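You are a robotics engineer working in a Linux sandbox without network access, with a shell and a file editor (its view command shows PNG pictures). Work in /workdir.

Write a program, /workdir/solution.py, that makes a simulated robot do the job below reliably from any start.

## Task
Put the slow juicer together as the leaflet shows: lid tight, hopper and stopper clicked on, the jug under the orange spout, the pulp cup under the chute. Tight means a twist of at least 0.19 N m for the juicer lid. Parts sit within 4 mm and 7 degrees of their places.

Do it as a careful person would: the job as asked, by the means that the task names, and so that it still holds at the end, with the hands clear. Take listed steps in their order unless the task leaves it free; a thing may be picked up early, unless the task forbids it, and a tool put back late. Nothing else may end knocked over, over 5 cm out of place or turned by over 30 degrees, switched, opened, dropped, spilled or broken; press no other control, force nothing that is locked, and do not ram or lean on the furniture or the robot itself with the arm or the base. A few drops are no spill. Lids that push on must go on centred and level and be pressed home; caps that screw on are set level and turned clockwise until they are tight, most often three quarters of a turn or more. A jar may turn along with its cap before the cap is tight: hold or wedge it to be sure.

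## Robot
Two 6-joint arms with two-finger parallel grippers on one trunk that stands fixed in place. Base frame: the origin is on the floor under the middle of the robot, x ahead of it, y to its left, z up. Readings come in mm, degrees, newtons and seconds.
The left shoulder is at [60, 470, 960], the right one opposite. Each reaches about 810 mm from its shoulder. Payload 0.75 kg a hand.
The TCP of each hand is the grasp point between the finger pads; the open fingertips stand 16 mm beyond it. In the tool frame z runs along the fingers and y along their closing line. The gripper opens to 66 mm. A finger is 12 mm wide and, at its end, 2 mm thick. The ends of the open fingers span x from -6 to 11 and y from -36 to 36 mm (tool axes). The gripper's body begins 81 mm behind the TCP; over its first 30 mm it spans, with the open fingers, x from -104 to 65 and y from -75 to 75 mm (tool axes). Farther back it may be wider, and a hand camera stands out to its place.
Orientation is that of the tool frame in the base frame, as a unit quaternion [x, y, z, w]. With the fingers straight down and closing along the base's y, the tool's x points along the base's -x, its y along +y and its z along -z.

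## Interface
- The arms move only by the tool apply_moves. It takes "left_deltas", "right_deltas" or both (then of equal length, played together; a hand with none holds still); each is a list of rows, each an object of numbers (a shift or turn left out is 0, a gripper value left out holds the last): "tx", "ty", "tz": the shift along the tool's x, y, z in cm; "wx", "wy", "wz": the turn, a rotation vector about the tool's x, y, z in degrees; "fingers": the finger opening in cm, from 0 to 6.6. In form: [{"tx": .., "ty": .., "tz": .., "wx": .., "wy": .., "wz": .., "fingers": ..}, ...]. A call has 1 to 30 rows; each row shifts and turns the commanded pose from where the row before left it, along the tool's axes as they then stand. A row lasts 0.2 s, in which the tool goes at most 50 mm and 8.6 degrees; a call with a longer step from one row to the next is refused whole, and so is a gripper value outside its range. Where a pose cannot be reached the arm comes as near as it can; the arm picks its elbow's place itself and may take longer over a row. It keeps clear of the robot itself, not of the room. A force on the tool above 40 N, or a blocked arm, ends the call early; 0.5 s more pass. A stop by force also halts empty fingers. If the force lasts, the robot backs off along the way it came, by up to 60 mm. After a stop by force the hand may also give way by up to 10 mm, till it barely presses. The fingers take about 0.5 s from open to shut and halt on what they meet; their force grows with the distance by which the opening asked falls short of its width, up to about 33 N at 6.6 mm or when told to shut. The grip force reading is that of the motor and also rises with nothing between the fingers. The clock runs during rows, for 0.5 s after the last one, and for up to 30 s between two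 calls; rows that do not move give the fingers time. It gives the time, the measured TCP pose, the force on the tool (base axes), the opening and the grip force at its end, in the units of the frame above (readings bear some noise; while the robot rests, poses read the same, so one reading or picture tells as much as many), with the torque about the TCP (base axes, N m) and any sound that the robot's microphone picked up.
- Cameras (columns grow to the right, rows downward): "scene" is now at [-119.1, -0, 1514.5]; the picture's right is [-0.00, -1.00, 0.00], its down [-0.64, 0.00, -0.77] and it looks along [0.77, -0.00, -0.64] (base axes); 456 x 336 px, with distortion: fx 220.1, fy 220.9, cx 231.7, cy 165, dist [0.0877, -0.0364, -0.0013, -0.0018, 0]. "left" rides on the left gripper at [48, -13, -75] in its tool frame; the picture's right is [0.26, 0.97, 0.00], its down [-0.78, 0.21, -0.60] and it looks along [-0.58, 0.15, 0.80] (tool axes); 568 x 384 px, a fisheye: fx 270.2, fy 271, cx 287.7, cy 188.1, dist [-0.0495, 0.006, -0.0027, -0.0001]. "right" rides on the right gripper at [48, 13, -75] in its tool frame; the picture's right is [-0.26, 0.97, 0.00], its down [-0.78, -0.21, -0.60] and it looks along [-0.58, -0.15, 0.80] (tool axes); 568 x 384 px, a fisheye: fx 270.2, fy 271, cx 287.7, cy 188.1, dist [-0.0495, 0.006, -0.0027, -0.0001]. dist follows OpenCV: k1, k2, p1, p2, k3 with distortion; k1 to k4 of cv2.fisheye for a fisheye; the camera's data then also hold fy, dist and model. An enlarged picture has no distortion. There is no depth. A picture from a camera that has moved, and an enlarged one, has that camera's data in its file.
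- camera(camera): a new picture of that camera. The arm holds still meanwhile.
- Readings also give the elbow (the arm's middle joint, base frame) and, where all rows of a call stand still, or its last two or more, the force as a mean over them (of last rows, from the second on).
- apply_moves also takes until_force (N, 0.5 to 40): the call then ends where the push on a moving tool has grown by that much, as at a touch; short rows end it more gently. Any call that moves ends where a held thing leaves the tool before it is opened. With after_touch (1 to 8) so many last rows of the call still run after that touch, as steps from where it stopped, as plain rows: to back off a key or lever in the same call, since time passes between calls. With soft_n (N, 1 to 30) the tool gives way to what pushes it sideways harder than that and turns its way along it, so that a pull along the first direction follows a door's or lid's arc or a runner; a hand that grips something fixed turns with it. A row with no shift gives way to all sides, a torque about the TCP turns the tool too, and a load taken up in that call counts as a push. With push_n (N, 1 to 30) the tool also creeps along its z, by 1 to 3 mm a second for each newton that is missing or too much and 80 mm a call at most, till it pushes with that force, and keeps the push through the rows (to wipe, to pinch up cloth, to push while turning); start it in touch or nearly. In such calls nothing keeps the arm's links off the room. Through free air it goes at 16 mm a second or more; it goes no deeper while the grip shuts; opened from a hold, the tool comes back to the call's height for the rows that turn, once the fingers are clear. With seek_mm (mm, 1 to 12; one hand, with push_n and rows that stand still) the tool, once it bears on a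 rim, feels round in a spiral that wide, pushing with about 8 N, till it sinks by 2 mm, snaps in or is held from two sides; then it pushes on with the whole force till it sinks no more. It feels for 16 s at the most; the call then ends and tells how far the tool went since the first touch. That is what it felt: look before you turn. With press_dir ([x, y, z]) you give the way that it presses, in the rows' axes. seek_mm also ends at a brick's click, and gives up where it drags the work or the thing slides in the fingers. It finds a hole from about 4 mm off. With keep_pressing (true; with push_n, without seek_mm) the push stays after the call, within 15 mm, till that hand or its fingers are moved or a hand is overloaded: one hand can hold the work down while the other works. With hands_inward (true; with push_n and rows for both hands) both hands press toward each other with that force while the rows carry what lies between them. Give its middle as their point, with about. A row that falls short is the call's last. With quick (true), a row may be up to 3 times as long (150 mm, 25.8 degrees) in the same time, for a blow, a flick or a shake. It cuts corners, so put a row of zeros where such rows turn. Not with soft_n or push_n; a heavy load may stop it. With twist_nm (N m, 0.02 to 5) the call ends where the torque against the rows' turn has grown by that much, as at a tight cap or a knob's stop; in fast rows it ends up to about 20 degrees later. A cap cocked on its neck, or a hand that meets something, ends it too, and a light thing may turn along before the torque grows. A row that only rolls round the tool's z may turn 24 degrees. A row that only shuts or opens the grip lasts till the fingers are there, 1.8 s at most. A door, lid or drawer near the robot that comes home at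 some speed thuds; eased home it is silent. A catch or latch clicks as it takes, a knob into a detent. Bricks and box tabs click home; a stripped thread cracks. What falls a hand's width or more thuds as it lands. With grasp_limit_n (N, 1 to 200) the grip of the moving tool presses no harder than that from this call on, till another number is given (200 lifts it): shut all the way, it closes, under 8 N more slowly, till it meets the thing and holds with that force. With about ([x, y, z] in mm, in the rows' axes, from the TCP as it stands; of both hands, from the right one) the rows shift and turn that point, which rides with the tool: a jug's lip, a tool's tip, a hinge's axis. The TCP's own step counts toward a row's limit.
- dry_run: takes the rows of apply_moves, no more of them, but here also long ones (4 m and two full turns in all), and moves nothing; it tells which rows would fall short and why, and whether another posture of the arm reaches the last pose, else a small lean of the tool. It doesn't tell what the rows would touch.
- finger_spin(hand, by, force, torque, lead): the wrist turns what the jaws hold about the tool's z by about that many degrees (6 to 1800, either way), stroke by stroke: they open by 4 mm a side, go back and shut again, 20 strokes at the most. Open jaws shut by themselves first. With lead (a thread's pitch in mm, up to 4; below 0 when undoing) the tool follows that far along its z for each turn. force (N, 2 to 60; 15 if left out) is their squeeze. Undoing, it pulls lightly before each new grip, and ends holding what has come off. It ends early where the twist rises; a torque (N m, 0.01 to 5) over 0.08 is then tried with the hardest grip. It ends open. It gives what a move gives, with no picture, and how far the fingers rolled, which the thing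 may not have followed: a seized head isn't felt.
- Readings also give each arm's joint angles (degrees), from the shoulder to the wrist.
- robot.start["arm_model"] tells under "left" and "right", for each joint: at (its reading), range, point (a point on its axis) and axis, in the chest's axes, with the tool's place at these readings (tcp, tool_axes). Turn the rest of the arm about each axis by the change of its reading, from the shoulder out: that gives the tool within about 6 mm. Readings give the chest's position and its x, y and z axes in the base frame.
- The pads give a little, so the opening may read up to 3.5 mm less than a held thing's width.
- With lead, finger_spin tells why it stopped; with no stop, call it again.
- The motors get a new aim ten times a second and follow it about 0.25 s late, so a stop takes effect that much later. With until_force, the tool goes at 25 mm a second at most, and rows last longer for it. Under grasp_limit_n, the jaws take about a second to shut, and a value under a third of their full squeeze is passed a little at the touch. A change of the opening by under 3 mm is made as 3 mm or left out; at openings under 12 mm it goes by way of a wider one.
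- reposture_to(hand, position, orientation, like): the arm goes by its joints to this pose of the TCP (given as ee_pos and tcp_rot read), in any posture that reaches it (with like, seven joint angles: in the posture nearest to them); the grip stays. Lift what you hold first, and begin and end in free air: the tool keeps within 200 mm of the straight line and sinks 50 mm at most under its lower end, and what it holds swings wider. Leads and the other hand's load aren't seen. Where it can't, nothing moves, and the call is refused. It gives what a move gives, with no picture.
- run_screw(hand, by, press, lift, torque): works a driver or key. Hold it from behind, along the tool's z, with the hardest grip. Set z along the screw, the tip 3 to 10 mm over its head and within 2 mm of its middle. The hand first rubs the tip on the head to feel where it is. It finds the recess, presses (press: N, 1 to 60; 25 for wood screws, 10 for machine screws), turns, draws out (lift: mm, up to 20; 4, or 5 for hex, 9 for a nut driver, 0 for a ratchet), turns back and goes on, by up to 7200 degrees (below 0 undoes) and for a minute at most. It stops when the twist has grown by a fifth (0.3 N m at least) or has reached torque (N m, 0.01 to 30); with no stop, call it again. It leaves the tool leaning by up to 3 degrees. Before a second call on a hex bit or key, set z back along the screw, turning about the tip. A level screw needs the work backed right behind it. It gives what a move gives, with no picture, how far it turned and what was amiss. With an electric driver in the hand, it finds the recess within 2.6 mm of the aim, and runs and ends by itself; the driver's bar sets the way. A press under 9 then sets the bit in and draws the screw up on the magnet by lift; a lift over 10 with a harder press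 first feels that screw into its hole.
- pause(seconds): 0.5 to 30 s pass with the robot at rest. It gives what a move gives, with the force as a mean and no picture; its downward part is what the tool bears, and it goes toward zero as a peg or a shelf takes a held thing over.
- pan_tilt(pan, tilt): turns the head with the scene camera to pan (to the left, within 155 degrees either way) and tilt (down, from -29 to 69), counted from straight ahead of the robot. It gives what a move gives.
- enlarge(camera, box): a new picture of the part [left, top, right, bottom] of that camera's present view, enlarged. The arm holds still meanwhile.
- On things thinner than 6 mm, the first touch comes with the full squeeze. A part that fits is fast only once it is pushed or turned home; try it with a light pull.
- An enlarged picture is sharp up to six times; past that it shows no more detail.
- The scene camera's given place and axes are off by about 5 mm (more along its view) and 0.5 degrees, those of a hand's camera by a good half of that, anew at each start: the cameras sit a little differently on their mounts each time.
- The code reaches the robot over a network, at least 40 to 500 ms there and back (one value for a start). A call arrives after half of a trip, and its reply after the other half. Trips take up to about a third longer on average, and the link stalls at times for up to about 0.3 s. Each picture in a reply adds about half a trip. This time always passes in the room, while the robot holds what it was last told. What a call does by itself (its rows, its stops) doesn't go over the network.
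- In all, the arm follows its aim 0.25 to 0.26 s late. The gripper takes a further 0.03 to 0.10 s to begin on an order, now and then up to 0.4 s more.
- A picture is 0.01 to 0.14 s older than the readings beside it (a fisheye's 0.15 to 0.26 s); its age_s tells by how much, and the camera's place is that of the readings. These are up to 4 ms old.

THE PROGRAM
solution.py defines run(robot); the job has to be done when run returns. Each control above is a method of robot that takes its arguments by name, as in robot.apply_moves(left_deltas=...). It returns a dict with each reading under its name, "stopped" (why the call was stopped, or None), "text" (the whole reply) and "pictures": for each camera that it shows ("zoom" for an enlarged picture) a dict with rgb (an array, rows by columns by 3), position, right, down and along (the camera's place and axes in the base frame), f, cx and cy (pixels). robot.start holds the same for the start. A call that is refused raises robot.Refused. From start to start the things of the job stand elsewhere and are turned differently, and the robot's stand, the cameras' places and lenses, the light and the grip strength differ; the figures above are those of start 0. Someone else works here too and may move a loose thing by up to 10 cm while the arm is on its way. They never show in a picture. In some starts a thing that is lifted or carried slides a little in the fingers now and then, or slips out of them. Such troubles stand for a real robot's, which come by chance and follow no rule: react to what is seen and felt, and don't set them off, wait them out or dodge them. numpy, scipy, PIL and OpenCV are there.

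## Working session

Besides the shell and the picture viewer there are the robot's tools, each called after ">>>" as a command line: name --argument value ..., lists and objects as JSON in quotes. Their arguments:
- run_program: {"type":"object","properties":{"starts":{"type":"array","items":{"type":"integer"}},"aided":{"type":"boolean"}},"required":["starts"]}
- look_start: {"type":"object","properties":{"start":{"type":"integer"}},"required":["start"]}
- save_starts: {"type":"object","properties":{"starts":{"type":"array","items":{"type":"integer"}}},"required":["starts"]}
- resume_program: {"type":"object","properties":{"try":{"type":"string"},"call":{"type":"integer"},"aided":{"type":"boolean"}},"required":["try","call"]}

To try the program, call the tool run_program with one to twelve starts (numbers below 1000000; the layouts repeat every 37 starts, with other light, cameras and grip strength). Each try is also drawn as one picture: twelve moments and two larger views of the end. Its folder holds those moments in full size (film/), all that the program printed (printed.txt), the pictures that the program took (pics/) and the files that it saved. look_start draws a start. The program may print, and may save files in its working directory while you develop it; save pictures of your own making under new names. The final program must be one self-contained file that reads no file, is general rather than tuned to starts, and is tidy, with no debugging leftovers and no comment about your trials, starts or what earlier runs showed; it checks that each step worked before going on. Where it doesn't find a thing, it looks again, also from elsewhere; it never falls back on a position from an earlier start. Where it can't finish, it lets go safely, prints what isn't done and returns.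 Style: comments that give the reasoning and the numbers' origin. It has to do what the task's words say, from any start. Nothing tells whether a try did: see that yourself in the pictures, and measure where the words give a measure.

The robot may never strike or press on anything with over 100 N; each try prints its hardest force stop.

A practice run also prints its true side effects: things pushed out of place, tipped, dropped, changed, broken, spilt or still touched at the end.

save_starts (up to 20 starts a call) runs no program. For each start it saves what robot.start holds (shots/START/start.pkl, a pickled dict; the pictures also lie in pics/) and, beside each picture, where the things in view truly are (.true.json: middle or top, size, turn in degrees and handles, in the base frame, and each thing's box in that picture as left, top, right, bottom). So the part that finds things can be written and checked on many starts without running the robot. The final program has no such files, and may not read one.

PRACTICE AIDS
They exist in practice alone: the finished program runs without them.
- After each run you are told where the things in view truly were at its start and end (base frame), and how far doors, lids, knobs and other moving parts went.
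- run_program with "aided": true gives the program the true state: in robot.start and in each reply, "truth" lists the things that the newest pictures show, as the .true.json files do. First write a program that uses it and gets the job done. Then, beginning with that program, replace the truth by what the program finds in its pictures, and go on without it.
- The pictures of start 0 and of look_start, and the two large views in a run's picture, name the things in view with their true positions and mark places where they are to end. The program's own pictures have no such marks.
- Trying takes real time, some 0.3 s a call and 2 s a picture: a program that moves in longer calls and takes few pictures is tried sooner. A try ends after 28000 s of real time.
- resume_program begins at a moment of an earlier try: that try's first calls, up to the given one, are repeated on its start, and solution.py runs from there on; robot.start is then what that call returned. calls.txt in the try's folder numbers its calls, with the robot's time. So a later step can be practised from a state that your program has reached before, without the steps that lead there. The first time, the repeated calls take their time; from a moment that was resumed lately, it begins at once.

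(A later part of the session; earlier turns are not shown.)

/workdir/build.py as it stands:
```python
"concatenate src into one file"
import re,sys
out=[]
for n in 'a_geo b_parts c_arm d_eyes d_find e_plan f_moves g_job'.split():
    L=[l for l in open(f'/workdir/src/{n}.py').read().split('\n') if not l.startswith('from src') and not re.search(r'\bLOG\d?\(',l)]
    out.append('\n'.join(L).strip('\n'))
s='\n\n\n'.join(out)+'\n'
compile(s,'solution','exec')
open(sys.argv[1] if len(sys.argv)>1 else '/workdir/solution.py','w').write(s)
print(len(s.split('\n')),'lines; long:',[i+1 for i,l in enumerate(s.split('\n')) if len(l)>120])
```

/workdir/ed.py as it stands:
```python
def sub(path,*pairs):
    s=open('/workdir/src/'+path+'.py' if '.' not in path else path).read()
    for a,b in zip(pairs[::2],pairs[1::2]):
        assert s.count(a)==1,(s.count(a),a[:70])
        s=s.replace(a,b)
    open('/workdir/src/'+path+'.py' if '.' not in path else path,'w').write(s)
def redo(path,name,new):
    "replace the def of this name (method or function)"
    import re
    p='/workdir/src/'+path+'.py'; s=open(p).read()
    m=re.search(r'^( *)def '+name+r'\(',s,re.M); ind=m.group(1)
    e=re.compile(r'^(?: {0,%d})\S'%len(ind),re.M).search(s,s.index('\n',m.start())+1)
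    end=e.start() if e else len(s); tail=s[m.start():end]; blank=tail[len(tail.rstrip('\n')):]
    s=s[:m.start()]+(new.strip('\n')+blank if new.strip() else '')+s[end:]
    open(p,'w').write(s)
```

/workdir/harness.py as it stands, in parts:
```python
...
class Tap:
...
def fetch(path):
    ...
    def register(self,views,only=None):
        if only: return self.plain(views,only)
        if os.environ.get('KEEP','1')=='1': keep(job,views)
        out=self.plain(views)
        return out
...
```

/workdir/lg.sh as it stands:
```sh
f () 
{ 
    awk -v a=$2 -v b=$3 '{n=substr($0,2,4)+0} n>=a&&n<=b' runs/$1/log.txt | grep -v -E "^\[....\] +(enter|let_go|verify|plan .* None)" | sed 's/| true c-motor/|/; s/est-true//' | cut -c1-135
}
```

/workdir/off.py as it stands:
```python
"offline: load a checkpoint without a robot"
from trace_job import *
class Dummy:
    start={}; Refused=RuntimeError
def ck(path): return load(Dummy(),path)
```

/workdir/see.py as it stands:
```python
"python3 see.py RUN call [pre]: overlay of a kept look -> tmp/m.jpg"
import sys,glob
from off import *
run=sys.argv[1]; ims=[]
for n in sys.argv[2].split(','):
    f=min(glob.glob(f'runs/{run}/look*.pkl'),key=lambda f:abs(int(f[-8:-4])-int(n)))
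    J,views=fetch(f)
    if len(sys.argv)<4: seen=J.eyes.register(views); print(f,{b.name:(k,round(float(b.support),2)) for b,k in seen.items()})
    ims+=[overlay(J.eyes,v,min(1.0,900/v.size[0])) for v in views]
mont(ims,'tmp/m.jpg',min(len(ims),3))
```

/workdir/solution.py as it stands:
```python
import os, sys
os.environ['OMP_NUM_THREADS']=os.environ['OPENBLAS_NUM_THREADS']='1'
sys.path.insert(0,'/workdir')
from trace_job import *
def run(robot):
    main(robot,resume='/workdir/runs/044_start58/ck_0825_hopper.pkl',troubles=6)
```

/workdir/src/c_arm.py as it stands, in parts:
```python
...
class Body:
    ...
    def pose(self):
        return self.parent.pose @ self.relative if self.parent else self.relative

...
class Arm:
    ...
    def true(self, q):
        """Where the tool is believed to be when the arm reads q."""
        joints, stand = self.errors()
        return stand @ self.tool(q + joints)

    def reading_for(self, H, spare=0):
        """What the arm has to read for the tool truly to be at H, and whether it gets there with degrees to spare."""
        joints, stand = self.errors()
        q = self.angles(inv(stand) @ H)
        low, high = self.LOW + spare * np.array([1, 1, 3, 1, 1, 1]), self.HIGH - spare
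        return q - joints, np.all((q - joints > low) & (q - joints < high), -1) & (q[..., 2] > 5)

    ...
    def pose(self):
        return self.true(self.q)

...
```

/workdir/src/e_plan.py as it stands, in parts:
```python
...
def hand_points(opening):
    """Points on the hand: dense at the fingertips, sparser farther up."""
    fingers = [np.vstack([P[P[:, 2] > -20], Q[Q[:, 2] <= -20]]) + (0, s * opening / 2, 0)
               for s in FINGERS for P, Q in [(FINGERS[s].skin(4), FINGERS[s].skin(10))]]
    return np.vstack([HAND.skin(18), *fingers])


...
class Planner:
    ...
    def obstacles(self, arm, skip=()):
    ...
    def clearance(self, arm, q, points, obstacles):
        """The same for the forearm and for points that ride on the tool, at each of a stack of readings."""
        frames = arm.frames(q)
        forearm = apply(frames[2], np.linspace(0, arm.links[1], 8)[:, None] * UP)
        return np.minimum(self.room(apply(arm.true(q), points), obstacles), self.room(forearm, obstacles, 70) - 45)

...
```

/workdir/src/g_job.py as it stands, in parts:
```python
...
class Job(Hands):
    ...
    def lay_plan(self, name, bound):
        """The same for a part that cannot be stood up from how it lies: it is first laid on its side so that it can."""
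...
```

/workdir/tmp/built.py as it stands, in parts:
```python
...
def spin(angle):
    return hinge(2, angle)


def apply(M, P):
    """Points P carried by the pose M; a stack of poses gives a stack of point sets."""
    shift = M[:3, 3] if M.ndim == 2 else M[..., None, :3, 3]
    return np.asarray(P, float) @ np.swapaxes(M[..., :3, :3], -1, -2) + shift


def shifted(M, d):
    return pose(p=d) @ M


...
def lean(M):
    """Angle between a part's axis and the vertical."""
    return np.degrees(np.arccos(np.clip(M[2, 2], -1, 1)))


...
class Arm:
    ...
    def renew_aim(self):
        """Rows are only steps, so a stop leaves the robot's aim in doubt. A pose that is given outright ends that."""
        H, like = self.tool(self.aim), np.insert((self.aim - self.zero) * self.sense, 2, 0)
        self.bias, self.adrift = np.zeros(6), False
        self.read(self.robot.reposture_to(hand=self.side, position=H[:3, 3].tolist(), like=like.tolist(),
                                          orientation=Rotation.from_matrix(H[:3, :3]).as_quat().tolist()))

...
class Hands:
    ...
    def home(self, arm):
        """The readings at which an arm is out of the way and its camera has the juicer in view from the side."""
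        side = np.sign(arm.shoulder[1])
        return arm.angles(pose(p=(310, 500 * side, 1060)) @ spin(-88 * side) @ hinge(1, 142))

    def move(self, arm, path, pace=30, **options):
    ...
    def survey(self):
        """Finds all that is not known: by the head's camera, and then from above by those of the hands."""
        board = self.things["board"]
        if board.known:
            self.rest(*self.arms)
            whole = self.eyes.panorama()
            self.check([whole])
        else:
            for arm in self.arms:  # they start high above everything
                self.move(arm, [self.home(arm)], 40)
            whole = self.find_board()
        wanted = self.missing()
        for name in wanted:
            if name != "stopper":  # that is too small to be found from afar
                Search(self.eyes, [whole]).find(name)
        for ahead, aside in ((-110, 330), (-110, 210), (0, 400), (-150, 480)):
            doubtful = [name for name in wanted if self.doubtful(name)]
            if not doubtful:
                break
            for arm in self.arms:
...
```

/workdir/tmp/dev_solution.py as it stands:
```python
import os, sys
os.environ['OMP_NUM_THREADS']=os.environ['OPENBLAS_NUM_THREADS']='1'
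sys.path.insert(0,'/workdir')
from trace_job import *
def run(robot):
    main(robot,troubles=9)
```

```bash
cd /workdir && . ./lg.sh; f 046_start58 825 1100 | grep -v "look\|  sup\|est-true\| lean .* sup" | cut -c1-130 | head -40; grep -c "" runs/044_start25/log.txt; awk '{n=substr($0,2,4)+0} n<=278' runs/044_start25/log.txt | grep ">>" | head
```

```text
[ 825] == FIT hopper bias [-0.5 -1.6  1.1  1.3 -0.2 -1.9] [-0.6  0.3 -0.   0.8  0.4 -0.8] t 1358.0 cpu 1 06:54:24
[ 825] renew_aim 
[ 826]   q-aim [-0.17  0.94 -0.08  0.01  0.17 -0.33]
[ 826] click left hopper 
[ 831]     GONE [('hopper', 0.2)]
[ 832]     refind hopper False
[ 832]   !! Trouble('the hopper is not where it was')
[ 832] PRINT Trying again: the hopper is not where it was.
[ 832] recover 
[ 836]  renew_aim 
[ 837]    q-aim [-0.21 -0.32  0.89  0.47 -0.41 -0.1 ]
[ 837] survey 
[ 866] == FIT hopper bias [-0.   0.4  0.3  0.1 -0.2 -0.1] [-0.1  0.5  0.4 -0.1 -0.3 -0.1] t 1449.4 cpu 29 06:55:47
[ 866]   plan hopper left cost 0.2 turn 15 pad [-44.  12.  44.] lean 30
[ 866] pick left hopper [-43.  15.  54.] 
[ 875]    held gap 4.2 grip 33.0 F [ 1.4 -0.3 -0.1] q [-68.4  29.9  60.8  16.6  66.7  10.3]
[ 879] insert left hopper 15 
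[ 908]    lowered to 1.2 of 1.0 F [  7.4 -13.9   5.8]
[ 917] click left hopper 
[ 950]     >> apply_moves  ['heard: snap']
[ 955] == FIT pusher bias [-0.1  0.3  0.4  0.2 -0.2 -0.2] [-0.1  0.5  0.4 -0.1 -0.3 -0.1] t 1582.8 cpu 48 06:58:01
[ 955]   plan pusher left cost 1.0 turn 255 pad [ 0. -0. 92.] lean 30
[ 955] pick left pusher [ -3.  -1. 102.] 
[ 965]    held gap 25.0 grip 33.0 F [-1.4  3.6  0. ] q [ -56.7   17.8  119.9   43.5   39.3 -106.7]
[ 969] insert left pusher 255 
[1005]    lowered to 0.1 of 0.0 F [  8.3 -13.6   5.2]
[1016] survey 
[1024] recover 
[1024] PRINT The juicer is put together.
[1024] END t 1678.1 cpu 62 06:59:43
136
```

```bash
cd /workdir && cat > tmp/e.py <<'EOF'
from ed import *
sub('c_arm','''"""Rows are only steps, so a stop leaves the robot's aim in doubt. A pose that is given outright ends that."""''',
'''"""Rows are only steps, so the robot's aim is in doubt at first and after a stop. A whole pose settles it."""''')
sub('f_moves','''                self.move(arm, [self.home(arm)], 40)
''','''                self.move(arm, [self.home(arm)], 40)
                arm.renew_aim()
''')
EOF
PYTHONPATH=. python3 tmp/e.py; grep -n "def \|class " fake.py | head -30; cp tmp/dev_solution.py solution.py; python3 build.py tmp/built.py
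```

```text
9:def layout(s):
15:class R:
18:def run_(self,path,pace=30,touching=False,**o):
32:def grip(self,opening,rows=2,**o):
44:def wrapm(cls,name,pre=None,post=None):
46:    def g(self,*a,**k):
56:def sd(J,arm,goal):
59:def planned(J,way,name,*a):
64:def lower(J,arm,at,point,end,*a):
70:def say(t):
75:def make(k):
2209 lines; long: []
```

>>> run_program --starts '[56,58,62,64,63,41,44,48]' --aided true

```text
start 56: the program ran to its end; ended at 1506 s after 943 calls; force stops 0; side effects: none; picture: runs/047_start56/film.png
truly, at the start (base frame, mm): juice jug middle [348.0, -361.0, 803.0], turned 0.0 degrees; froth sieve middle [418.0, -229.0, 772.0], turned -121.0 degrees; pulp cup middle [403.0, 404.0, 801.0], turned -106.0 degrees; juicer bowl middle [554.0, -31.0, 796.0], turned -90.0 degrees; wiper cage middle [554.0, 165.0, 788.0], turned -90.0 degrees; juicer strainer middle [535.0, 301.0, 791.0], turned 95.0 degrees; juicer auger middle [426.0, 192.0, 794.0], turned -90.0 degrees; juicer pusher middle [311.0, 212.0, 807.0], turned 124.0 degrees; juicer lid middle [554.0, -245.0, 794.0], turned -90.0 degrees; juicer hopper middle [529.0, -459.0, 776.0], turned 82.0 degrees; juicer motor middle [371.0, -30.0, 838.0], turned -90.0 degrees; long bamboo board middle [456.0, -30.0, 751.0], turned -90.0 degrees
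truly, at the end (base frame, mm): juice jug middle [354.0, -142.0, 803.0], turned -90.0 degrees; froth sieve middle [370.0, -142.0, 844.0], turned -102.0 degrees; pulp cup middle [370.0, 80.0, 807.0], turned -159.0 degrees; juicer bowl middle [370.0, -36.0, 921.0], turned -90.0 degrees; wiper cage middle [370.0, -30.0, 921.0], turned -89.0 degrees; juicer strainer middle [371.0, -30.0, 924.0], turned 65.0 degrees; juicer pusher middle [371.0, -30.0, 1021.0], turned 19.0 degrees; spout stopper middle [370.0, -135.0, 906.0], turned 109.0 degrees; juicer lid middle [370.0, -30.0, 983.0], turned 40.0 degrees; juicer hopper middle [370.0, -30.0, 1031.0], turned 158.0 degrees
Trying again: the stopper is not where it was.
Trying again: the stopper is not where it was.
The juicer is put together.

start 58: the program ran to its end; ended at 1412 s after 839 calls; force stops 0; side effects: none; picture: runs/047_start58/film.png
truly, at the start (base frame, mm): juice jug middle [367.0, -367.0, 803.0], turned -31.0 degrees; froth sieve middle [323.0, -197.0, 772.0], turned 7.0 degrees; pulp cup middle [337.0, 397.0, 807.0], turned 72.0 degrees; juicer bowl middle [554.0, 19.0, 796.0], turned -90.0 degrees; wiper cage middle [554.0, 215.0, 788.0], turned -90.0 degrees; juicer strainer middle [643.0, 396.0, 786.0], turned 114.0 degrees; juicer auger middle [410.0, 251.0, 794.0], turned 13.0 degrees; juicer pusher middle [328.0, 242.0, 807.0], turned -90.0 degrees; spout stopper middle [408.0, 447.0, 759.0], turned -87.0 degrees; juicer lid middle [554.0, -195.0, 794.0], turned -90.0 degrees; juicer hopper middle [515.0, -410.0, 770.0], turned -65.0 degrees; juicer motor middle [371.0, 20.0, 838.0], turned -90.0 degrees; long bamboo board middle [456.0, 20.0, 751.0],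 turned -90.0 degrees
truly, at the end (base frame, mm): juice jug middle [352.0, -92.0, 803.0], turned -93.0 degrees; froth sieve middle [368.0, -94.0, 844.0], turned 4.0 degrees; pulp cup middle [372.0, 129.0, 807.0], turned 61.0 degrees; juicer bowl middle [370.0, 15.0, 921.0], turned -90.0 degrees; wiper cage middle [370.0, 20.0, 921.0], turned -90.0 degrees; juicer strainer middle [371.0, 20.0, 924.0], turned 55.0 degrees; juicer pusher middle [370.0, 21.0, 1021.0], turned -149.0 degrees; spout stopper middle [371.0, -84.0, 906.0], turned -102.0 degrees; juicer lid middle [370.0, 21.0, 983.0], turned 40.0 degrees; juicer hopper middle [370.0, 21.0, 1031.0], turned 53.0 degrees
Trying again: the jug is not where it was.
The juicer is put together.

start 62: the program ran to its end; ended at 869 s after 389 calls; force stops 0; side effects: none; picture: runs/047_start62/film.png
truly, at the start (base frame, mm): juice jug middle [448.0, -373.0, 796.0], turned -87.0 degrees; froth sieve middle [378.0, -124.0, 772.0], turned 59.0 degrees; pulp cup middle [412.0, 452.0, 807.0], turned 176.0 degrees; juicer bowl middle [604.0, 69.0, 796.0], turned -90.0 degrees; wiper cage middle [604.0, 265.0, 788.0], turned -90.0 degrees; juicer strainer middle [586.0, 440.0, 791.0], turned -65.0 degrees; juicer auger middle [476.0, 292.0, 794.0], turned -90.0 degrees; juicer pusher middle [350.0, 332.0, 807.0], turned -104.0 degrees; spout stopper middle [331.0, 516.0, 759.0], turned 127.0 degrees; juicer lid middle [604.0, -145.0, 794.0], turned -90.0 degrees; juicer hopper middle [635.0, -277.0, 782.0], turned -85.0 degrees; juicer motor middle [421.0, 70.0, 838.0], turned -90.0 degrees
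truly, at the end (base frame, mm): juice jug middle [404.0, -45.0, 803.0], turned -90.0 degrees; froth sieve middle [420.0, -44.0, 844.0], turned 61.0 degrees; pulp cup middle [424.0, 179.0, 807.0], turned 133.0 degrees; juicer bowl middle [421.0, 63.0, 921.0], turned -91.0 degrees; wiper cage middle [604.0, 265.0, 788.0], turned -90.0 degrees; juicer strainer middle [586.0, 440.0, 791.0], turned -65.0 degrees; juicer auger middle [476.0, 292.0, 794.0], turned -90.0 degrees; juicer pusher middle [350.0, 332.0, 807.0], turned -104.0 degrees; spout stopper middle [331.0, 516.0, 759.0], turned 127.0 degrees; juicer lid middle [604.0, -145.0, 794.0], turned -90.0 degrees; juicer hopper middle [635.0, -277.0, 782.0], turned -85.0 degrees
Trying again: there is no room for the fingers at the stopper.
Trying again: there is no room for the fingers at the stopper.
Trying again: there is no room for the fingers at the stopper.
Trying again: there is no room for the fingers at the stopper.
Trying again: there is no room for the fingers at the stopper.
Trying again: there is no room for the fingers at the stopper.
Trying again: there is no room for the fingers at the stopper.
Not done: stopper, cage, strainer, auger, lid, hopper, pusher.

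start 64: the program ran to its end; ended at 1452 s after 927 calls; force stops 0; side effects: none; picture: runs/047_start64/film.png
truly, at the start (base frame, mm): juice jug middle [299.0, -384.0, 803.0], turned -165.0 degrees; froth sieve middle [338.0, -210.0, 772.0], turned -166.0 degrees; pulp cup middle [333.0, 190.0, 807.0], turned 24.0 degrees; juicer bowl middle [554.0, -31.0, 796.0], turned -90.0 degrees; wiper cage middle [554.0, 165.0, 788.0], turned -90.0 degrees; juicer strainer middle [645.0, 324.0, 787.0], turned -170.0 degrees; juicer auger middle [409.0, 403.0, 788.0], turned 157.0 degrees; juicer pusher middle [433.0, 296.0, 807.0], turned -152.0 degrees; spout stopper middle [495.0, 391.0, 759.0], turned -143.0 degrees; juicer lid middle [554.0, -245.0, 794.0], turned -90.0 degrees; juicer hopper middle [523.0, -443.0, 779.0], turned -53.0 degrees; juicer motor middle [371.0, -30.0, 838.0], turned -90.0 degrees; long bamboo board middle [456.0, -30.0, 751.0], turned -90.0 degrees
truly, at the end (base frame, mm): juice jug middle [353.0, -141.0, 803.0], turned -91.0 degrees; froth sieve middle [369.0, -142.0, 844.0], turned -167.0 degrees; pulp cup middle [370.0, 80.0, 807.0], turned 21.0 degrees; juicer bowl middle [370.0, -35.0, 921.0], turned -91.0 degrees; wiper cage middle [370.0, -29.0, 921.0], turned -91.0 degrees; juicer strainer middle [370.0, -30.0, 924.0], turned 127.0 degrees; juicer pusher middle [371.0, -29.0, 1021.0], turned 75.0 degrees; spout stopper middle [368.0, -134.0, 906.0], turned -175.0 degrees; juicer lid middle [370.0, -29.0, 983.0], turned 26.0 degrees; juicer hopper middle [370.0, -29.0, 1031.0], turned 21.0 degrees
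The juicer is put together.

start 63: the program ran to its end; ended at 1534 s after 875 calls; force stops 0; side effects: none; picture: runs/047_start63/film.png
truly, at the start (base frame, mm): juice jug middle [424.0, -342.0, 803.0], turned 2.0 degrees; froth sieve middle [408.0, -214.0, 772.0], turned 31.0 degrees; pulp cup middle [352.0, 312.0, 807.0], turned 42.0 degrees; juicer bowl middle [604.0, -31.0, 796.0], turned -90.0 degrees; wiper cage middle [604.0, 165.0, 788.0], turned -90.0 degrees; juicer strainer middle [532.0, 393.0, 786.0], turned -83.0 degrees; juicer auger middle [697.0, 367.0, 790.0], turned 41.0 degrees; juicer pusher middle [378.0, 192.0, 807.0], turned -90.0 degrees; spout stopper middle [491.0, 257.0, 771.0], turned -28.0 degrees; juicer lid middle [604.0, -245.0, 794.0], turned -90.0 degrees; juicer hopper middle [576.0, -387.0, 782.0], turned -94.0 degrees; juicer motor middle [421.0, -30.0, 838.0], turned -90.0 degrees; long bamboo board middle [506.0, -30.0, 751.0], turned -90.0 degrees
truly, at the end (base frame, mm): juice jug middle [405.0, -143.0, 803.0], turned -90.0 degrees; froth sieve middle [421.0, -144.0, 844.0], turned 61.0 degrees; pulp cup middle [421.0, 79.0, 807.0], turned 27.0 degrees; juicer bowl middle [421.0, -36.0, 921.0], turned -91.0 degrees; wiper cage middle [421.0, -29.0, 921.0], turned -93.0 degrees; juicer strainer middle [422.0, -30.0, 924.0], turned -174.0 degrees; juicer pusher middle [420.0, -30.0, 1021.0], turned 4.0 degrees; spout stopper middle [419.0, -135.0, 906.0], turned -45.0 degrees; juicer lid middle [421.0, -30.0, 983.0], turned 40.0 degrees; juicer hopper middle [421.0, -30.0, 1031.0], turned -48.0 degrees
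The juicer is put together.

start 41: the program ran to its end; ended at 1677 s after 909 calls; force stops 0; side effects: none; picture: runs/047_start41/film.png
truly, at the start (base frame, mm): juice jug middle [448.0, -361.0, 803.0], turned 0.0 degrees; froth sieve middle [479.0, -241.0, 772.0], turned -11.0 degrees; pulp cup middle [365.0, 309.0, 803.0], turned 70.0 degrees; juicer bowl middle [654.0, -31.0, 796.0], turned -90.0 degrees; wiper cage middle [654.0, 165.0, 788.0], turned -90.0 degrees; juicer strainer middle [721.0, 365.0, 787.0], turned -117.0 degrees; juicer auger middle [520.0, 402.0, 782.0], turned -85.0 degrees; juicer pusher middle [425.0, 213.0, 807.0], turned 141.0 degrees; spout stopper middle [522.0, 203.0, 771.0], turned -112.0 degrees; juicer lid middle [654.0, -245.0, 794.0], turned -90.0 degrees; juicer hopper middle [572.0, -391.0, 782.0], turned -149.0 degrees; juicer motor middle [471.0, -30.0, 838.0], turned -90.0 degrees; long bamboo board middle [556.0, -30.0, 751.0], turned -90.0 degrees
truly, at the end (base frame, mm): juice jug middle [455.0, -142.0, 803.0], turned -91.0 degrees; froth sieve middle [472.0, -141.0, 844.0], turned 4.0 degrees; pulp cup middle [471.0, 81.0, 807.0], turned 85.0 degrees; juicer bowl middle [471.0, -36.0, 921.0], turned -89.0 degrees; wiper cage middle [471.0, -29.0, 921.0], turned -91.0 degrees; juicer strainer middle [470.0, -29.0, 924.0], turned -158.0 degrees; juicer pusher middle [470.0, -29.0, 1021.0], turned 23.0 degrees; spout stopper middle [472.0, -135.0, 906.0], turned -112.0 degrees; juicer lid middle [471.0, -30.0, 983.0], turned 41.0 degrees; juicer hopper middle [471.0, -30.0, 1031.0], turned -88.0 degrees
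Trying again: there is no room for the fingers at the bowl.
Trying again: the right arm was stopped: stopped in row 6 (right hand): the arm was blocked; the commanded pos
The juicer is put together.

start 44: the program ran to its end; ended at 1432 s after 824 calls; force stops 1, the hardest at 40 N; side effects: none; picture: runs/047_start44/film.png
truly, at the start (base frame, mm): juice jug middle [420.0, -307.0, 803.0], turned -25.0 degrees; froth sieve middle [343.0, -105.0, 772.0], turned -44.0 degrees; pulp cup middle [471.0, 304.0, 807.0], turned -98.0 degrees; juicer bowl middle [604.0, 69.0, 796.0], turned -90.0 degrees; wiper cage middle [604.0, 265.0, 788.0], turned -90.0 degrees; juicer strainer middle [617.0, 487.0, 787.0], turned -152.0 degrees; juicer auger middle [364.0, 300.0, 794.0], turned -109.0 degrees; juicer pusher middle [411.0, 540.0, 771.0], turned -33.0 degrees; spout stopper middle [481.0, 466.0, 771.0], turned -111.0 degrees; juicer lid middle [604.0, -145.0, 794.0], turned -90.0 degrees; juicer hopper middle [608.0, -309.0, 782.0], turned 15.0 degrees; juicer motor middle [421.0, 70.0, 838.0], turned -90.0 degrees; long bamboo board middle [506.0, 70.0, 751.0], turned -90.0 degrees
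truly, at the end (base frame, mm): juice jug middle [405.0, -43.0, 803.0], turned -90.0 degrees; froth sieve middle [421.0, -43.0, 844.0], turned -44.0 degrees; pulp cup middle [419.0, 181.0, 807.0], turned -114.0 degrees; juicer bowl middle [420.0, 64.0, 921.0], turned -89.0 degrees; wiper cage middle [419.0, 70.0, 921.0], turned -90.0 degrees; juicer strainer middle [420.0, 71.0, 924.0], turned 149.0 degrees; juicer pusher middle [421.0, 69.0, 1021.0], turned 140.0 degrees; spout stopper middle [422.0, -35.0, 906.0], turned 128.0 degrees; juicer lid middle [420.0, 70.0, 983.0], turned 41.0 degrees; juicer hopper middle [420.0, 70.0, 1031.0], turned -17.0 degrees
The juicer is put together.

start 48: the program ran to its end; ended at 1647 s after 892 calls; force stops 0; side effects: none; picture: runs/047_start48/film.png
truly, at the start (base frame, mm): juice jug middle [382.0, -401.0, 799.0], turned -104.0 degrees; froth sieve middle [427.0, -165.0, 772.0], turned 16.0 degrees; pulp cup middle [412.0, 400.0, 807.0], turned 171.0 degrees; juicer bowl middle [604.0, 19.0, 796.0], turned -90.0 degrees; wiper cage middle [604.0, 215.0, 788.0], turned -90.0 degrees; juicer strainer middle [694.0, 395.0, 786.0], turned 70.0 degrees; juicer auger middle [476.0, 242.0, 794.0], turned -90.0 degrees; juicer pusher middle [518.0, 443.0, 795.0], turned -179.0 degrees; spout stopper middle [380.0, 295.0, 771.0], turned 28.0 degrees; juicer lid middle [604.0, -195.0, 794.0], turned -90.0 degrees; juicer hopper middle [625.0, -356.0, 782.0], turned -106.0 degrees; juicer motor middle [421.0, 20.0, 838.0], turned -90.0 degrees; long bamboo board middle [506.0, 20.0, 751.0], turned -90.0 degrees
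truly, at the end (base frame, mm): juice jug middle [404.0, -94.0, 803.0], turned -91.0 degrees; froth sieve middle [420.0, -93.0, 844.0], turned 26.0 degrees; pulp cup middle [421.0, 131.0, 807.0], turned 139.0 degrees; juicer bowl middle [420.0, 15.0, 921.0], turned -91.0 degrees; wiper cage middle [421.0, 22.0, 921.0], turned -92.0 degrees; juicer strainer middle [420.0, 21.0, 924.0], turned 11.0 degrees; juicer pusher middle [419.0, 22.0, 1021.0], turned -135.0 degrees; spout stopper middle [418.0, -84.0, 906.0], turned -16.0 degrees; juicer lid middle [420.0, 21.0, 983.0], turned 40.0 degrees; juicer hopper middle [420.0, 21.0, 1031.0], turned -1.0 degrees
The juicer is put together.
```

```bash
cd /workdir && . ./lg.sh; grep -n "FIT" runs/047_start62/log.txt | cut -c1-120 | head -6; awk '/FIT stopper/{c++} c==1' runs/047_start62/log.txt | cut -c1-150 | head -20; grep "stopper:" runs/047_start62/log.txt | head -2; echo; grep -B12 -A3 "was stopped\|no room" runs/047_start41/log.txt | cut -c1-170 | grep -v PRINT | head -50
```

```text
19:[  18] == FIT cup bias [ 0.1  0.5 -0.  -0.1 -0.  -0. ] [ 0.1  0.4 -0.1 -0.2 -0.   0.2] t 35.2 cpu 16 07:03:54
47:[ 116] == FIT jug bias [ 0.1  0.4  0.5  0.2 -0.2 -0. ] [-0.1  0.6  0.2 -0.2 -0.2 -0.2] t 175.7 cpu 35 07:07:10
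71:[ 193] == FIT sieve bias [ 0.1  0.4  0.5  0.2 -0.2 -0. ] [-0.1  0.5  0.5 -0.3 -0.4 -0.3] t 290.4 cpu 52 07:09:34
89:[ 245] == FIT bowl bias [ 0.1  0.4  0.5  0.2 -0.2 -0. ] [-0.3  0.6  0.1 -0.1 -0.1 -0.4] t 370.5 cpu 64 07:11:08
108:[ 297] == FIT stopper bias [ 0.   0.3  0.6  0.1 -0.2 -0.1] [-0.3  0.6  0.1 -0.1 -0.1 -0.4] t 453.0 cpu 76 07:12:48
118:[ 309] == FIT stopper bias [ 0.1  0.2  0.5  0.2 -0.4  0.3] [-0.3  0.6  0.1 -0.1 -0.1 -0.4] t 508.1 cpu 124 07:14:15
[ 297] == FIT stopper bias [ 0.   0.3  0.6  0.1 -0.2 -0.1] [-0.3  0.6  0.1 -0.1 -0.1 -0.4] t 453.0 cpu 76 07:12:48
[ 297]   plan stopper None
[ 297] shift stopper 
[ 297]  pick left stopper [-8.  0. 10.] 
[ 301]      look stopper stopper: est-true [ 7.1 -5.   0.4] lean 177.7/180 yaw -89.0/-143 foot 773.4/745.0 sup 0.89
[ 304]      look stopper stopper: est-true [ 7.2 -5.   0.3] lean 177.9/180 yaw -55.4/-143 foot 773.3/745.0 sup 0.86
[ 304]    !! Trouble('there is no room for the fingers at the stopper')
[ 304] PRINT Trying again: there is no room for the fingers at the stopper.
[ 304] recover 
[ 305]  let_go left 47.9 [0. 0. 1.] 
[  18]    stopper: est-true [ 7.2 -4.4 -0.2] lean 179.7/180 yaw 49.4/-143 foot 772.8/745.0 sup 0.87
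[ 301]      look stopper stopper: est-true [ 7.1 -5.   0.4] lean 177.7/180 yaw -89.0/-143 foot 773.4/745.0 sup 0.89

[ 179]    lowered to 3.5 of 3.0 F [4.6 3.  4.3]
[ 183]    look sieve off [1.2 0.8 4.6] lean 0.3 yaw 15 sup 0.95/0.78 | true c-motor [   1. -111.] foot 833.0 tilt 1
[ 183]  let_go right 10 [0. 0. 1.] 
[ 185]  verify right sieve 
[ 188]     look sieve off [0.3 1.1 0.1] lean 0.4 yaw 15 sup 0.95/0.75 | true c-motor [   0. -111.] foot 829.0 tilt 0
[ 190] == FIT bowl bias [-0.   0.4  0.5 -0.  -0.3 -0. ] [-0.1  0.4  0.3 -0.2 -0.2 -0.3] t 331.2 cpu 53 07:10:18
[ 190]   plan bowl right cost 2.5 turn 0 pad [  0. -58.  69.] lean 50
[ 190] pick right bowl [ -6. -58.  77.] 
[ 195]     look bowl bowl: est-true [ 4.6  5.6 -0. ] lean 0.1/0 yaw 11.1/0 foot 757.0/757.0 sup 0.66
[ 195]     refind bowl True
[ 198]     look bowl bowl: est-true [3.3 5.3 0. ] lean 0.1/0 yaw 0.1/0 foot 757.0/757.0 sup 0.75
[ 198]     refind bowl True
[ 198]   !! Trouble('there is no room for the fingers at the bowl')
[ 198] recover 
[ 199]  let_go right 28.0 [0. 0. 1.] 
[ 204] == FIT bowl bias [-0.   0.4  0.5 -0.  -0.3 -0. ] [-0.1  0.3  0.4 -0.1 -0.2 -0.1] t 366.5 cpu 57 07:10:44
[ 204]   plan bowl right cost 2.6 turn 0 pad [ 15. -56.  69.] lean 50
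[ 204] pick right bowl [  9. -58.  77.] 
[ 209]     look bowl bowl: est-true [3.2 5.3 0.1] lean 0.1/0 yaw 0.1/0 foot 757.1/757.0 sup 0.77
[ 209]     refind bowl True
[ 212]     look bowl bowl: est-true [3.1 5.3 0.2] lean 0.1/0 yaw 0.1/0 foot 757.2/757.0 sup 0.74
[ 212]     refind bowl True
[ 216]      MOVED bowl [-5. -3.  1.] tilt 0 1
[ 216]    held gap 4.2 grip 32.8 F [-2.7 -1.5 -0.6] q [ 37.2  68.   43.6 -38.8  23.4  50.5]
[ 220]    look bowl bowl: est-true [4.3 5.2 1. ] lean 1.2/1 yaw 6.0/6 foot 794.0/792.0 sup 0.65
[ 221]    >> apply_moves stopped in row 6 (right hand): the arm was blocked; the commanded pose is n []
[ 221] recover 
[ 222]  put_away right 
[ 222]   set_down right [657. -20. 757.] 
```

```bash
cd /workdir && grep -B9 -A6 ">> apply_moves .*force" runs/047_start44/log.txt | cut -c1-170 | head -30; echo; grep -B7 "!! " runs/047_start56/log.txt | cut -c1-150
```

```text
[ 322]  verify right stopper 
[ 325]     look stopper off [ 0.4 -0.3  0.1] lean 0.4 yaw -121 sup 0.84/0.78 | true c-motor [  -4. -104.] foot 897.0 tilt 1
[ 325] click right stopper 
[ 330]    look stopper off [ 0.3 -0.3  0.6] lean 0.0 yaw -121 sup 0.84/0.78 | true c-motor [  -4. -104.] foot 897.0 tilt 1
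[ 330]  enter right   1 
[ 334]     look stopper off [ 0.3 -0.2  0.6] lean 0.1 yaw -121 sup 0.77/0.78 | true c-motor [  -4. -104.] foot 897.0 tilt 1
[ 342]     look stopper off [ 0.3 -0.2  0.6] lean 0.1 yaw -121 sup 0.81/0.79 | true c-motor [  -5. -104.] foot 897.0 tilt 1
[ 350]     look stopper off [ 0.3 -0.2  0.5] lean 0.1 yaw -121 sup 0.78/0.78 | true c-motor [  -5. -104.] foot 897.0 tilt 2
[ 358]     MOVED stopper [ 0.  0. -1.] tilt 8 1
[ 358]     >> apply_moves stopped in row 12 (right hand): the force on the tool passed its limit at 4 ['heard: snap']
[ 359]  verify right stopper 
[ 362]     look stopper off [ 0.4 -0.2 -1.2] lean 0.1 yaw -121 sup 0.81/0.77 | true c-motor [  -5. -105.] foot 894.0 tilt 0
[ 363] let_go left 3.7 [0. 0. 1.] 
[ 367]   look stopper off [ 0.1 -0.2 -0.6] lean 0.0 yaw -121 sup 0.83/0.86 | true c-motor [  -5. -105.] foot 892.0 tilt 0
[ 370] renew_aim 
[ 371]   q-aim [-0.28  0.48  0.67 -0.04  0.18 -0.25]

[ 273]     look bowl off [ 0.6  0.3 -0.1] lean 0.1 yaw -0 sup 0.77/0.70 | true c-motor [ 1. -6.] foot 882.0 tilt 0
[ 275] == FIT stopper bias [ 0.   0.6  0.2  0.2 -0.2  0.1] [-0.1  0.3  0.2 -0.3  0.1 -0. ] t 391.4 cpu 75 07:11:23
[ 275]   plan stopper None
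[ 275] shift stopper 
[ 275]  pick left stopper [-2.  0. 31.] 
[ 279]      look stopper stopper: est-true [-4.1 -2.4  2.4] lean 0.1/63 yaw -0.0/-63 foot 744.4/738.0 sup 0.48
[ 279]      refind stopper True
[ 279]    !! Trouble('the stopper is not where it was')
--
[ 303]   let_go left 24 [0. 0. 1.] 
[ 307]     look stopper stopper: est-true [-3.8 -2.4  1.1] lean 59.5/90 yaw 45.1/47 foot 763.0/755.0 sup 0.56
[ 310]   plan stopper None
[ 310] shift stopper 
[ 310]  pick left stopper [-3.  0. 31.] 
[ 314]      look stopper stopper: est-true [-3.8 -1.9  1.4] lean 62.3/90 yaw 45.9/47 foot 763.9/755.0 sup 0.50
[ 314]      refind stopper True
[ 314]    !! Trouble('the stopper is not where it was')
```

```bash
cd /workdir && sed -n '/\[ 220\]/,/\[ 250\]/p' runs/047_start41/log.txt | cut -c1-150 | head -24; ./py sends.py 047_start41 217 222 2>&1 | cut -c1-220 | head -20; cat sends.py | head -30; ./py see.py 047_start62 304
```

```text
[ 220]    look bowl bowl: est-true [4.3 5.2 1. ] lean 1.2/1 yaw 6.0/6 foot 794.0/792.0 sup 0.65
[ 221]    >> apply_moves stopped in row 6 (right hand): the arm was blocked; the commanded pose is n []
[ 221] PRINT Trying again: the right arm was stopped: stopped in row 6 (right hand): the arm was blocked; the commanded pose is now the measured one.
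[ 221] recover 
[ 222]  put_away right 
[ 222]   set_down right [657. -20. 757.] 
[ 225]      look bowl bowl: est-true [2.7 5.8 0.1] lean 1.1/1 yaw 0.8/1 foot 783.1/781.0 sup 0.74
[ 228]      lowered to 0.9 of 0 F [1.7 2.6 2. ]
[ 229]    let_go right 3.7 [-0. -0.  1.] 
[ 233]      look bowl bowl: est-true [3.2 5.9 0.2] lean 0.1/0 yaw 0.3/0 foot 757.2/757.0 sup 0.78
[ 235]  renew_aim 
[ 236]    q-aim [-0.16 -0.25  0.25 -0.09  0.13 -0.35]
[ 237] == FIT bowl bias [-0.   0.4  0.5 -0.  -0.3 -0. ] [0. 0. 0. 0. 0. 0.] t 434.1 cpu 63 07:11:53
[ 237]   plan bowl right cost 2.6 turn 0 pad [ 15. -56.  69.] lean 50
[ 237] pick right bowl [  9. -58.  77.] 
[ 242]     look bowl bowl: est-true [3.1 6.  0.2] lean 0.1/0 yaw 0.3/0 foot 757.2/757.0 sup 0.76
[ 242]     refind bowl True
[ 245]     look bowl bowl: est-true [3.  6.  0.3] lean 0.1/0 yaw 0.2/0 foot 757.3/757.0 sup 0.73
[ 245]     refind bowl True
[ 249]    held gap 4.5 grip 33.4 F [-4.9 -3.7  0.1] q [ 37.1  68.4  43.  -39.5  22.5  50.8]
[ 253]    look bowl bowl: est-true [2.7 5.3 0.3] lean 0.7/1 yaw 3.6/4 foot 791.3/790.0 sup 0.74
[ 254] insert right bowl 0 
[ 257]    look bowl off [ 2.7  0.8 62.5] lean 0.5 yaw -0 sup 0.70/0.82 | true c-motor [ 2. -5.] foot 943.0 tilt 1
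[ 257]  enter right   38 
runs/047_start41/look0212.pkl
217 r 5 [ 36.3  60.7  58.4 -50.   17.6  62.2] [ 0.2  3.6 -0.2  0.6  0.3 -0.7] [ 644.1 -105.   834.2] [14. 12. -6.]
218 r 12 [ 36.   57.3  57.1 -41.5  21.   52.5] [-0.1  2.4  0.4 -0.   0.2 -0.4] [ 646.5 -107.7  870. ] [ 6.  6. -4.]
221 r 20 [ 35.9  56.7  52.4 -29.   29.2  37.9] [0. 0. 0. 0. 0. 0.] [ 643.2 -109.4  885.8] [-1. -0. -2.]
222 r 13 [ 36.   53.   49.2 -24.7  34.6  32.5] [ 0.   0.5 -0.3  0.4  0.7 -0.6] [ 643.  -108.8  938.8] [ 4.  2. -2.]
"python3 sends.py RUN first last [name]: joints, lag and believed place after each send"
import sys,glob
from off import *
run,a,b=sys.argv[1],int(sys.argv[2]),int(sys.argv[3])
d=np.loadtxt(f'runs/{run}/sends.txt'); d=d[(d[:,0]>=a)&(d[:,0]<=b)]
f=max(f for f in glob.glob(f'runs/{run}/look*.pkl') if int(f[-8:-4])<=max(a,int(sys.argv[5]) if len(sys.argv)>5 else 0))
J,views=fetch(f); J.eyes.register(views); print(f)
for r in d:
    arm=J.arms[0 if r[1] else 1]; arm.q=r[10:16]
    p=(inv(J.seat(sys.argv[4]))@J.things[sys.argv[4]].pose)[:3,3] if len(sys.argv)>4 and sys.argv[4]!='-' else arm.pose[:3,3]
    print(int(r[0]),arm.side[0],int(r[3]),r[10:16].round(1),(r[10:16]-r[4:10]).round(1),p.round(1),r[16:19].round())
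runs/047_start62/look0304.pkl {'finger': (129, 0.98), 'board': (113, 0.63), 'stopper': (122, 0.86), 'pusher': (77, 0.9)}
```

View /workdir/tmp/m.jpg

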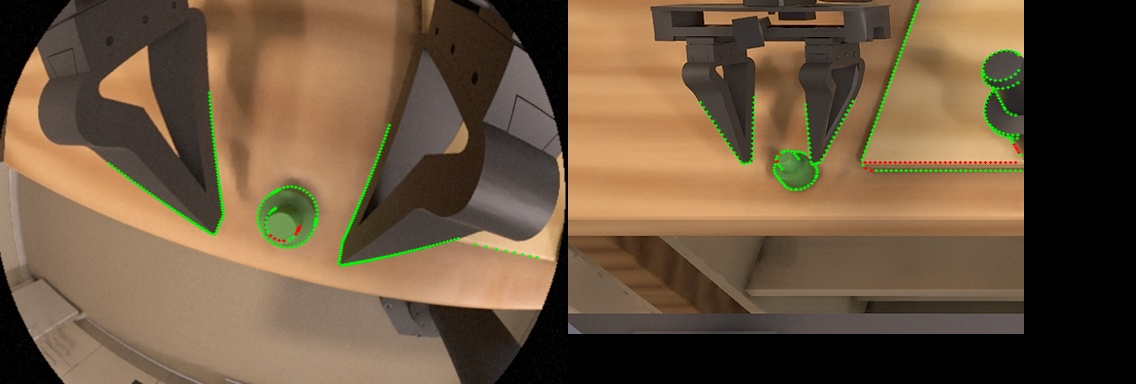

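```bash
cd /workdir && cat > tmp/t.py <<'EOF'
from off import *
J=ck('runs/047_start62/ck_0297_stopper.pkl')
way,goal=J.lay_plan('stopper',70); print(way.arm.side,way.cost,way.grasp.round(2), 'world pitch',180-lean(J.things['stopper'].pose@way.grasp))
g=way.grasp
def report(J,g):
    arm=J.arms[0]; b=J.things['stopper']; P=J.planner
    print('lean',lean(b.pose),b.pose[:3,3].round(1),'board z',J.things['board'].pose[2,3].round(1))
    for mm in (0,12,18):
        q=arm.reading_for(shifted(b.pose@g,mm*UP))[0][None]
        pts=hand_points(48); W=apply(arm.true(q),pts)[0]
        print(mm,q.round(),'table',(W[:,2].min()-J.things['board'].pose[2,3]).round(1),pts[W[:,2].argmin()].round(),[(k,P.clearance(arm,q,pts,[o]).round(1)) for k,o in enumerate(P.obstacles(arm,['stopper'])) if P.clearance(arm,q,pts,[o])<P.clearance(arm,q,pts,[])], len(P.obstacles(arm,['stopper'])))
report(J,g)
J2,v=fetch('runs/047_start62/look0304.pkl'); b=J2.things['stopper']; before=b.pose; J2.eyes.register(v); b.local=b.local@spin(-yaw(inv(before)@b.pose)); report(J2,g)
EOF
./py tmp/t.py
```

```text
left 38.44388129102065 [[ 0.71  0.    0.71 -8.49]
 [ 0.    1.    0.    0.  ]
 [-0.71  0.    0.71 10.34]
 [ 0.    0.    0.    1.  ]] world pitch 44.7699183584711
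lean 179.64703625523552 [338.2 511.4 773.3] board z 744.7
0 [[ 6. 53. 91.  5. 81. -1.]] table 2.4 [-104.   26.  -81.] [] 18
12 [[ 6. 51. 91.  5. 82. -0.]] table 14.4 [-104.   26.  -81.] [] 18
18 [[ 6. 50. 91.  5. 83. -0.]] table 20.4 [-104.   26.  -81.] [(0, array([18.1]))] 18
lean 177.86091665442595 [338.7 510.7 773.3] board z 744.7
0 [[ 6. 54. 89.  5. 83. -2.]] table -3.1 [-104.  -26.  -81.] [] 18
12 [[ 6. 52. 90.  5. 85. -2.]] table 8.9 [-104.  -26.  -81.] [] 18
18 [[ 6. 51. 90.  5. 85. -1.]] table 14.9 [-104.  -26.  -81.] [] 18
```

```bash
cd /workdir && for s in 56 58 62 64 63 41 44 48; do grep -A1 "verify .* \(cup\|jug\)" runs/047_start$s/log.txt | grep look | cut -c8-130; done; . ./lg.sh; f 047_start62 18 116 | cut -c1-120; for s in 56 58 64 63 41 44 48; do sed -n '/insert right stopper/,/verify/p' runs/047_start$s/log.txt | grep -c "enter"; done | tr '\n' ' '
```

```text
    look cup off [ 0.5 -0.4 -1.4] lean 0.1 yaw -46 sup 0.83/0.89 | true c-motor [  0. 109.] foot 757.0 tilt 0
    look jug off [ 0.   0.3 -0.5] lean 0.2 yaw -1 sup 0.69/0.87 | true c-motor [ -16. -113.] foot 757.0 tilt 0
    look cup off [-0.6 -0.4 -0.6] lean 0.2 yaw -12 sup 0.84/0.88 | true c-motor [  1. 109.] foot 757.0 tilt 0
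    look jug off [-1.   0.5  0.1] lean 0.0 yaw -1 sup 0.68/0.87 | true c-motor [ -19. -113.] foot 757.0 tilt 0
    look cup off [ 2.2 -0.7 -0.7] lean 0.3 yaw -45 sup 0.89/0.87 | true c-motor [  3. 109.] foot 757.0 tilt 0
    look jug off [-0.3 -1.1  0.2] lean 0.3 yaw 1 sup 0.84/0.91 | true c-motor [ -17. -115.] foot 757.0 tilt 0
    look cup off [-0.8 -0.4 -0.4] lean 0.4 yaw -0 sup 0.84/0.85 | true c-motor [ -1. 109.] foot 757.0 tilt 0
    look jug off [-0.6  2.  -0.1] lean 0.1 yaw -1 sup 0.71/0.89 | true c-motor [ -17. -112.] foot 757.0 tilt 0
    look cup off [ 0.7 -0.8 -1.1] lean 0.2 yaw -16 sup 0.84/0.85 | true c-motor [  0. 109.] foot 757.0 tilt 0
    look jug off [ 0.3  0.4 -0.1] lean 0.1 yaw -0 sup 0.80/0.87 | true c-motor [ -16. -113.] foot 757.0 tilt 0
    look cup off [ 0.4  1.5 -0. ] lean 0.2 yaw 16 sup 0.90/0.88 | true c-motor [  0. 111.] foot 757.0 tilt 0
    look jug off [ 0.5  1.8 -0.3] lean 0.3 yaw -1 sup 0.78/0.91 | true c-motor [ -16. -112.] foot 757.0 tilt 0
    look cup off [-1.   0.4 -0.8] lean 0.2 yaw -18 sup 0.79/0.86 | true c-motor [ -2. 110.] foot 757.0 tilt 0
    look jug off [ 0.3  0.5 -0. ] lean 0.1 yaw 0 sup 0.79/0.88 | true c-motor [ -15. -113.] foot 757.0 tilt 0
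    look cup off [ 0.   0.6 -0.5] lean 0.1 yaw -31 sup 0.84/0.82 | true c-motor [  1. 110.] foot 757.0 tilt 0
    look jug off [ 1.7 -1.4 -0.4] lean 0.4 yaw -1 sup 0.75/0.89 | true c-motor [ -16. -114.] foot 757.0 tilt 0
[  18]    board [511.  63. 745.] lean 0 sup 0.80
[  18]    motor:  [ 5.9 -7.2  0.2] lean 0.1/0 yaw -0.8/0 foot 757.2/757.0 sup 0.80
[  18]    cup:  [ 8.  -5.3 -0. ] lean 0.1/0 yaw 0.0/-94 foot 757.0/757.0 sup 0.60
[  18]    jug:  [ 3.8 -8.4  0.2] lean 10.0/10 yaw 1.9/3 foot 751.5/743.0 sup 0.71
[  18]    sieve:  [ 4.3 -7.4 -0.1] lean 0.0/0 yaw -0.0/149 foot 756.9/757.0 sup 0.82
[  18]    bowl:  [ 5.9 -7.8 -0. ] lean 0.1/0 yaw -0.1/0 foot 757.0/757.0 sup 0.50
[  18]    stopper:  [ 7.2 -4.4 -0.2] lean 179.7/180 yaw 49.4/-143 foot 772.8/745.0 sup 0.87
[  18]    cage:  [ 6.7 -7.3  0. ] lean 0.1/0 yaw 0.2/0 foot 757.0/757.0 sup 0.75
[  18]    strainer:  [ 7.5 -6.5 -0.1] lean 0.0/0 yaw 0.0/25 foot 756.9/757.0 sup 0.82
[  18]    auger:  [ 7.2 -6.4  0.5] lean 0.0/0 yaw 0.0/0 foot 757.0/757.0 sup 0.81
[  18]    lid:  [ 4.5 -8.3 -0. ] lean 0.1/0 yaw 0.0/0 foot 757.0/757.0 sup 0.83
[  18]    hopper:  [ 4.2 -8.7  0. ] lean 0.1/0 yaw -0.0/5 foot 757.0/757.0 sup 0.59
[  18]    pusher:  [ 6.2 -6.1  0.4] lean 0.1/0 yaw 0.0/-14 foot 756.9/757.0 sup 0.75
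[  18] == FIT cup bias [ 0.1  0.5 -0.  -0.1 -0.  -0. ] [ 0.1  0.4 -0.1 -0.2 -0.   0.2] t 35.2 cpu 16 07:03:54
[  18]   plan cup left cost 0.1 turn -45 pad [-30.  17.  88.] lean 20
[  18] pick left cup [-29.  19.  98.] 
[  22]     look cup cup:  [ 7.6 -5.8  0.1] lean 0.1/0 yaw -0.0/-94 foot 757.1/757.0 sup 0.80
[  25]     look cup cup:  [ 7.7 -5.7  0.2] lean 0.1/0 yaw -0.0/-94 foot 757.2/757.0 sup 0.82
[  28]      MOVED cup [3. 3. 1.] tilt 0 1
[  28]    held gap 2.4 grip 32.9 F [-5.4 -1.8  0.1] q [  9.9  24.5 106.  -17.7  61.2 135.8]
[  31]    look cup cup:  [ 7.6 -5.5  0. ] lean 1.4/1 yaw 3.4/-87 foot 793.0/792.0 sup 0.85
[  32] insert left cup -45 
[  35]    look cup off [ 4.1 -1.6 29. ] lean 0.3 yaw -44 sup 0.94/0.87 | [  5. 108.] foot 786.0 tilt 0
[  39]     look cup off [1.8 0.1 8. ] lean 0.2 yaw -45 sup 0.89/0.87 | [  2. 110.] foot 765.0 tilt 0
[  47]     look cup off [ 3.9 -3.3  7.6] lean 1.0 yaw -46 sup 0.89/0.85 | [  4. 107.] foot 764.0 tilt 1
[  55]     look cup off [ 4.6 -2.5  7.5] lean 0.7 yaw -45 sup 0.90/0.86 | [  5. 108.] foot 765.0 tilt 1
[  61]    look cup off [ 2.2 -0.9 -0.3] lean 0.3 yaw -45 sup 0.89/0.86 | [  3. 109.] foot 757.0 tilt 0
[  65]     look cup off [-0.6  1.3  0.8] lean 0.5 yaw -45 sup 0.89/0.86 | [  1. 111.] foot 758.0 tilt 1
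[  73]     look cup off [ 4.9 -1.7  7.2] lean 0.9 yaw -45 sup 0.90/0.87 | [  5. 109.] foot 764.0 tilt 1
[  79]     look cup off [ 5.4 -2.   7.6] lean 1.1 yaw -46 sup 0.89/0.86 | [  5. 108.] foot 765.0 tilt 1
[  86]    look cup off [ 2.1 -0.7 -0.3] lean 0.2 yaw -46 sup 0.90/0.85 | [  3. 109.] foot 757.0 tilt 0
[  90]     look cup off [ 0.7 -0.9  4.9] lean 0.4 yaw -45 sup 0.90/0.86 | [  2. 109.] foot 762.0 tilt 1
[  97]     look cup off [ 4.6 -1.7  6.3] lean 0.6 yaw -45 sup 0.90/0.86 | [  5. 108.] foot 763.0 tilt 1
[ 102]     look cup off [ 4.3 -1.9  6.7] lean 0.7 yaw -46 sup 0.91/0.86 | [  5. 108.] foot 764.0 tilt 1
[ 108]    look cup off [ 2.  -0.6 -0.2] lean 0.4 yaw -45 sup 0.90/0.86 | [  3. 109.] foot 757.0 tilt 1
[ 113]     look cup off [ 2.2 -0.7 -0.7] lean 0.3 yaw -45 sup 0.89/0.87 | [  3. 109.] foot 757.0 tilt 0
[ 116] == FIT jug bias [ 0.1  0.4  0.5  0.2 -0.2 -0. ] [-0.1  0.6  0.2 -0.2 -0.2 -0.2] t 175.7 cpu 35 07:07:10
[ 116]   plan jug right cost 0.2 turn 0 pad [-34. -19.  80.] lean 20
[ 116] pick right jug [-35. -18.  90.] 
2 1 2 1 1 1 2 
```

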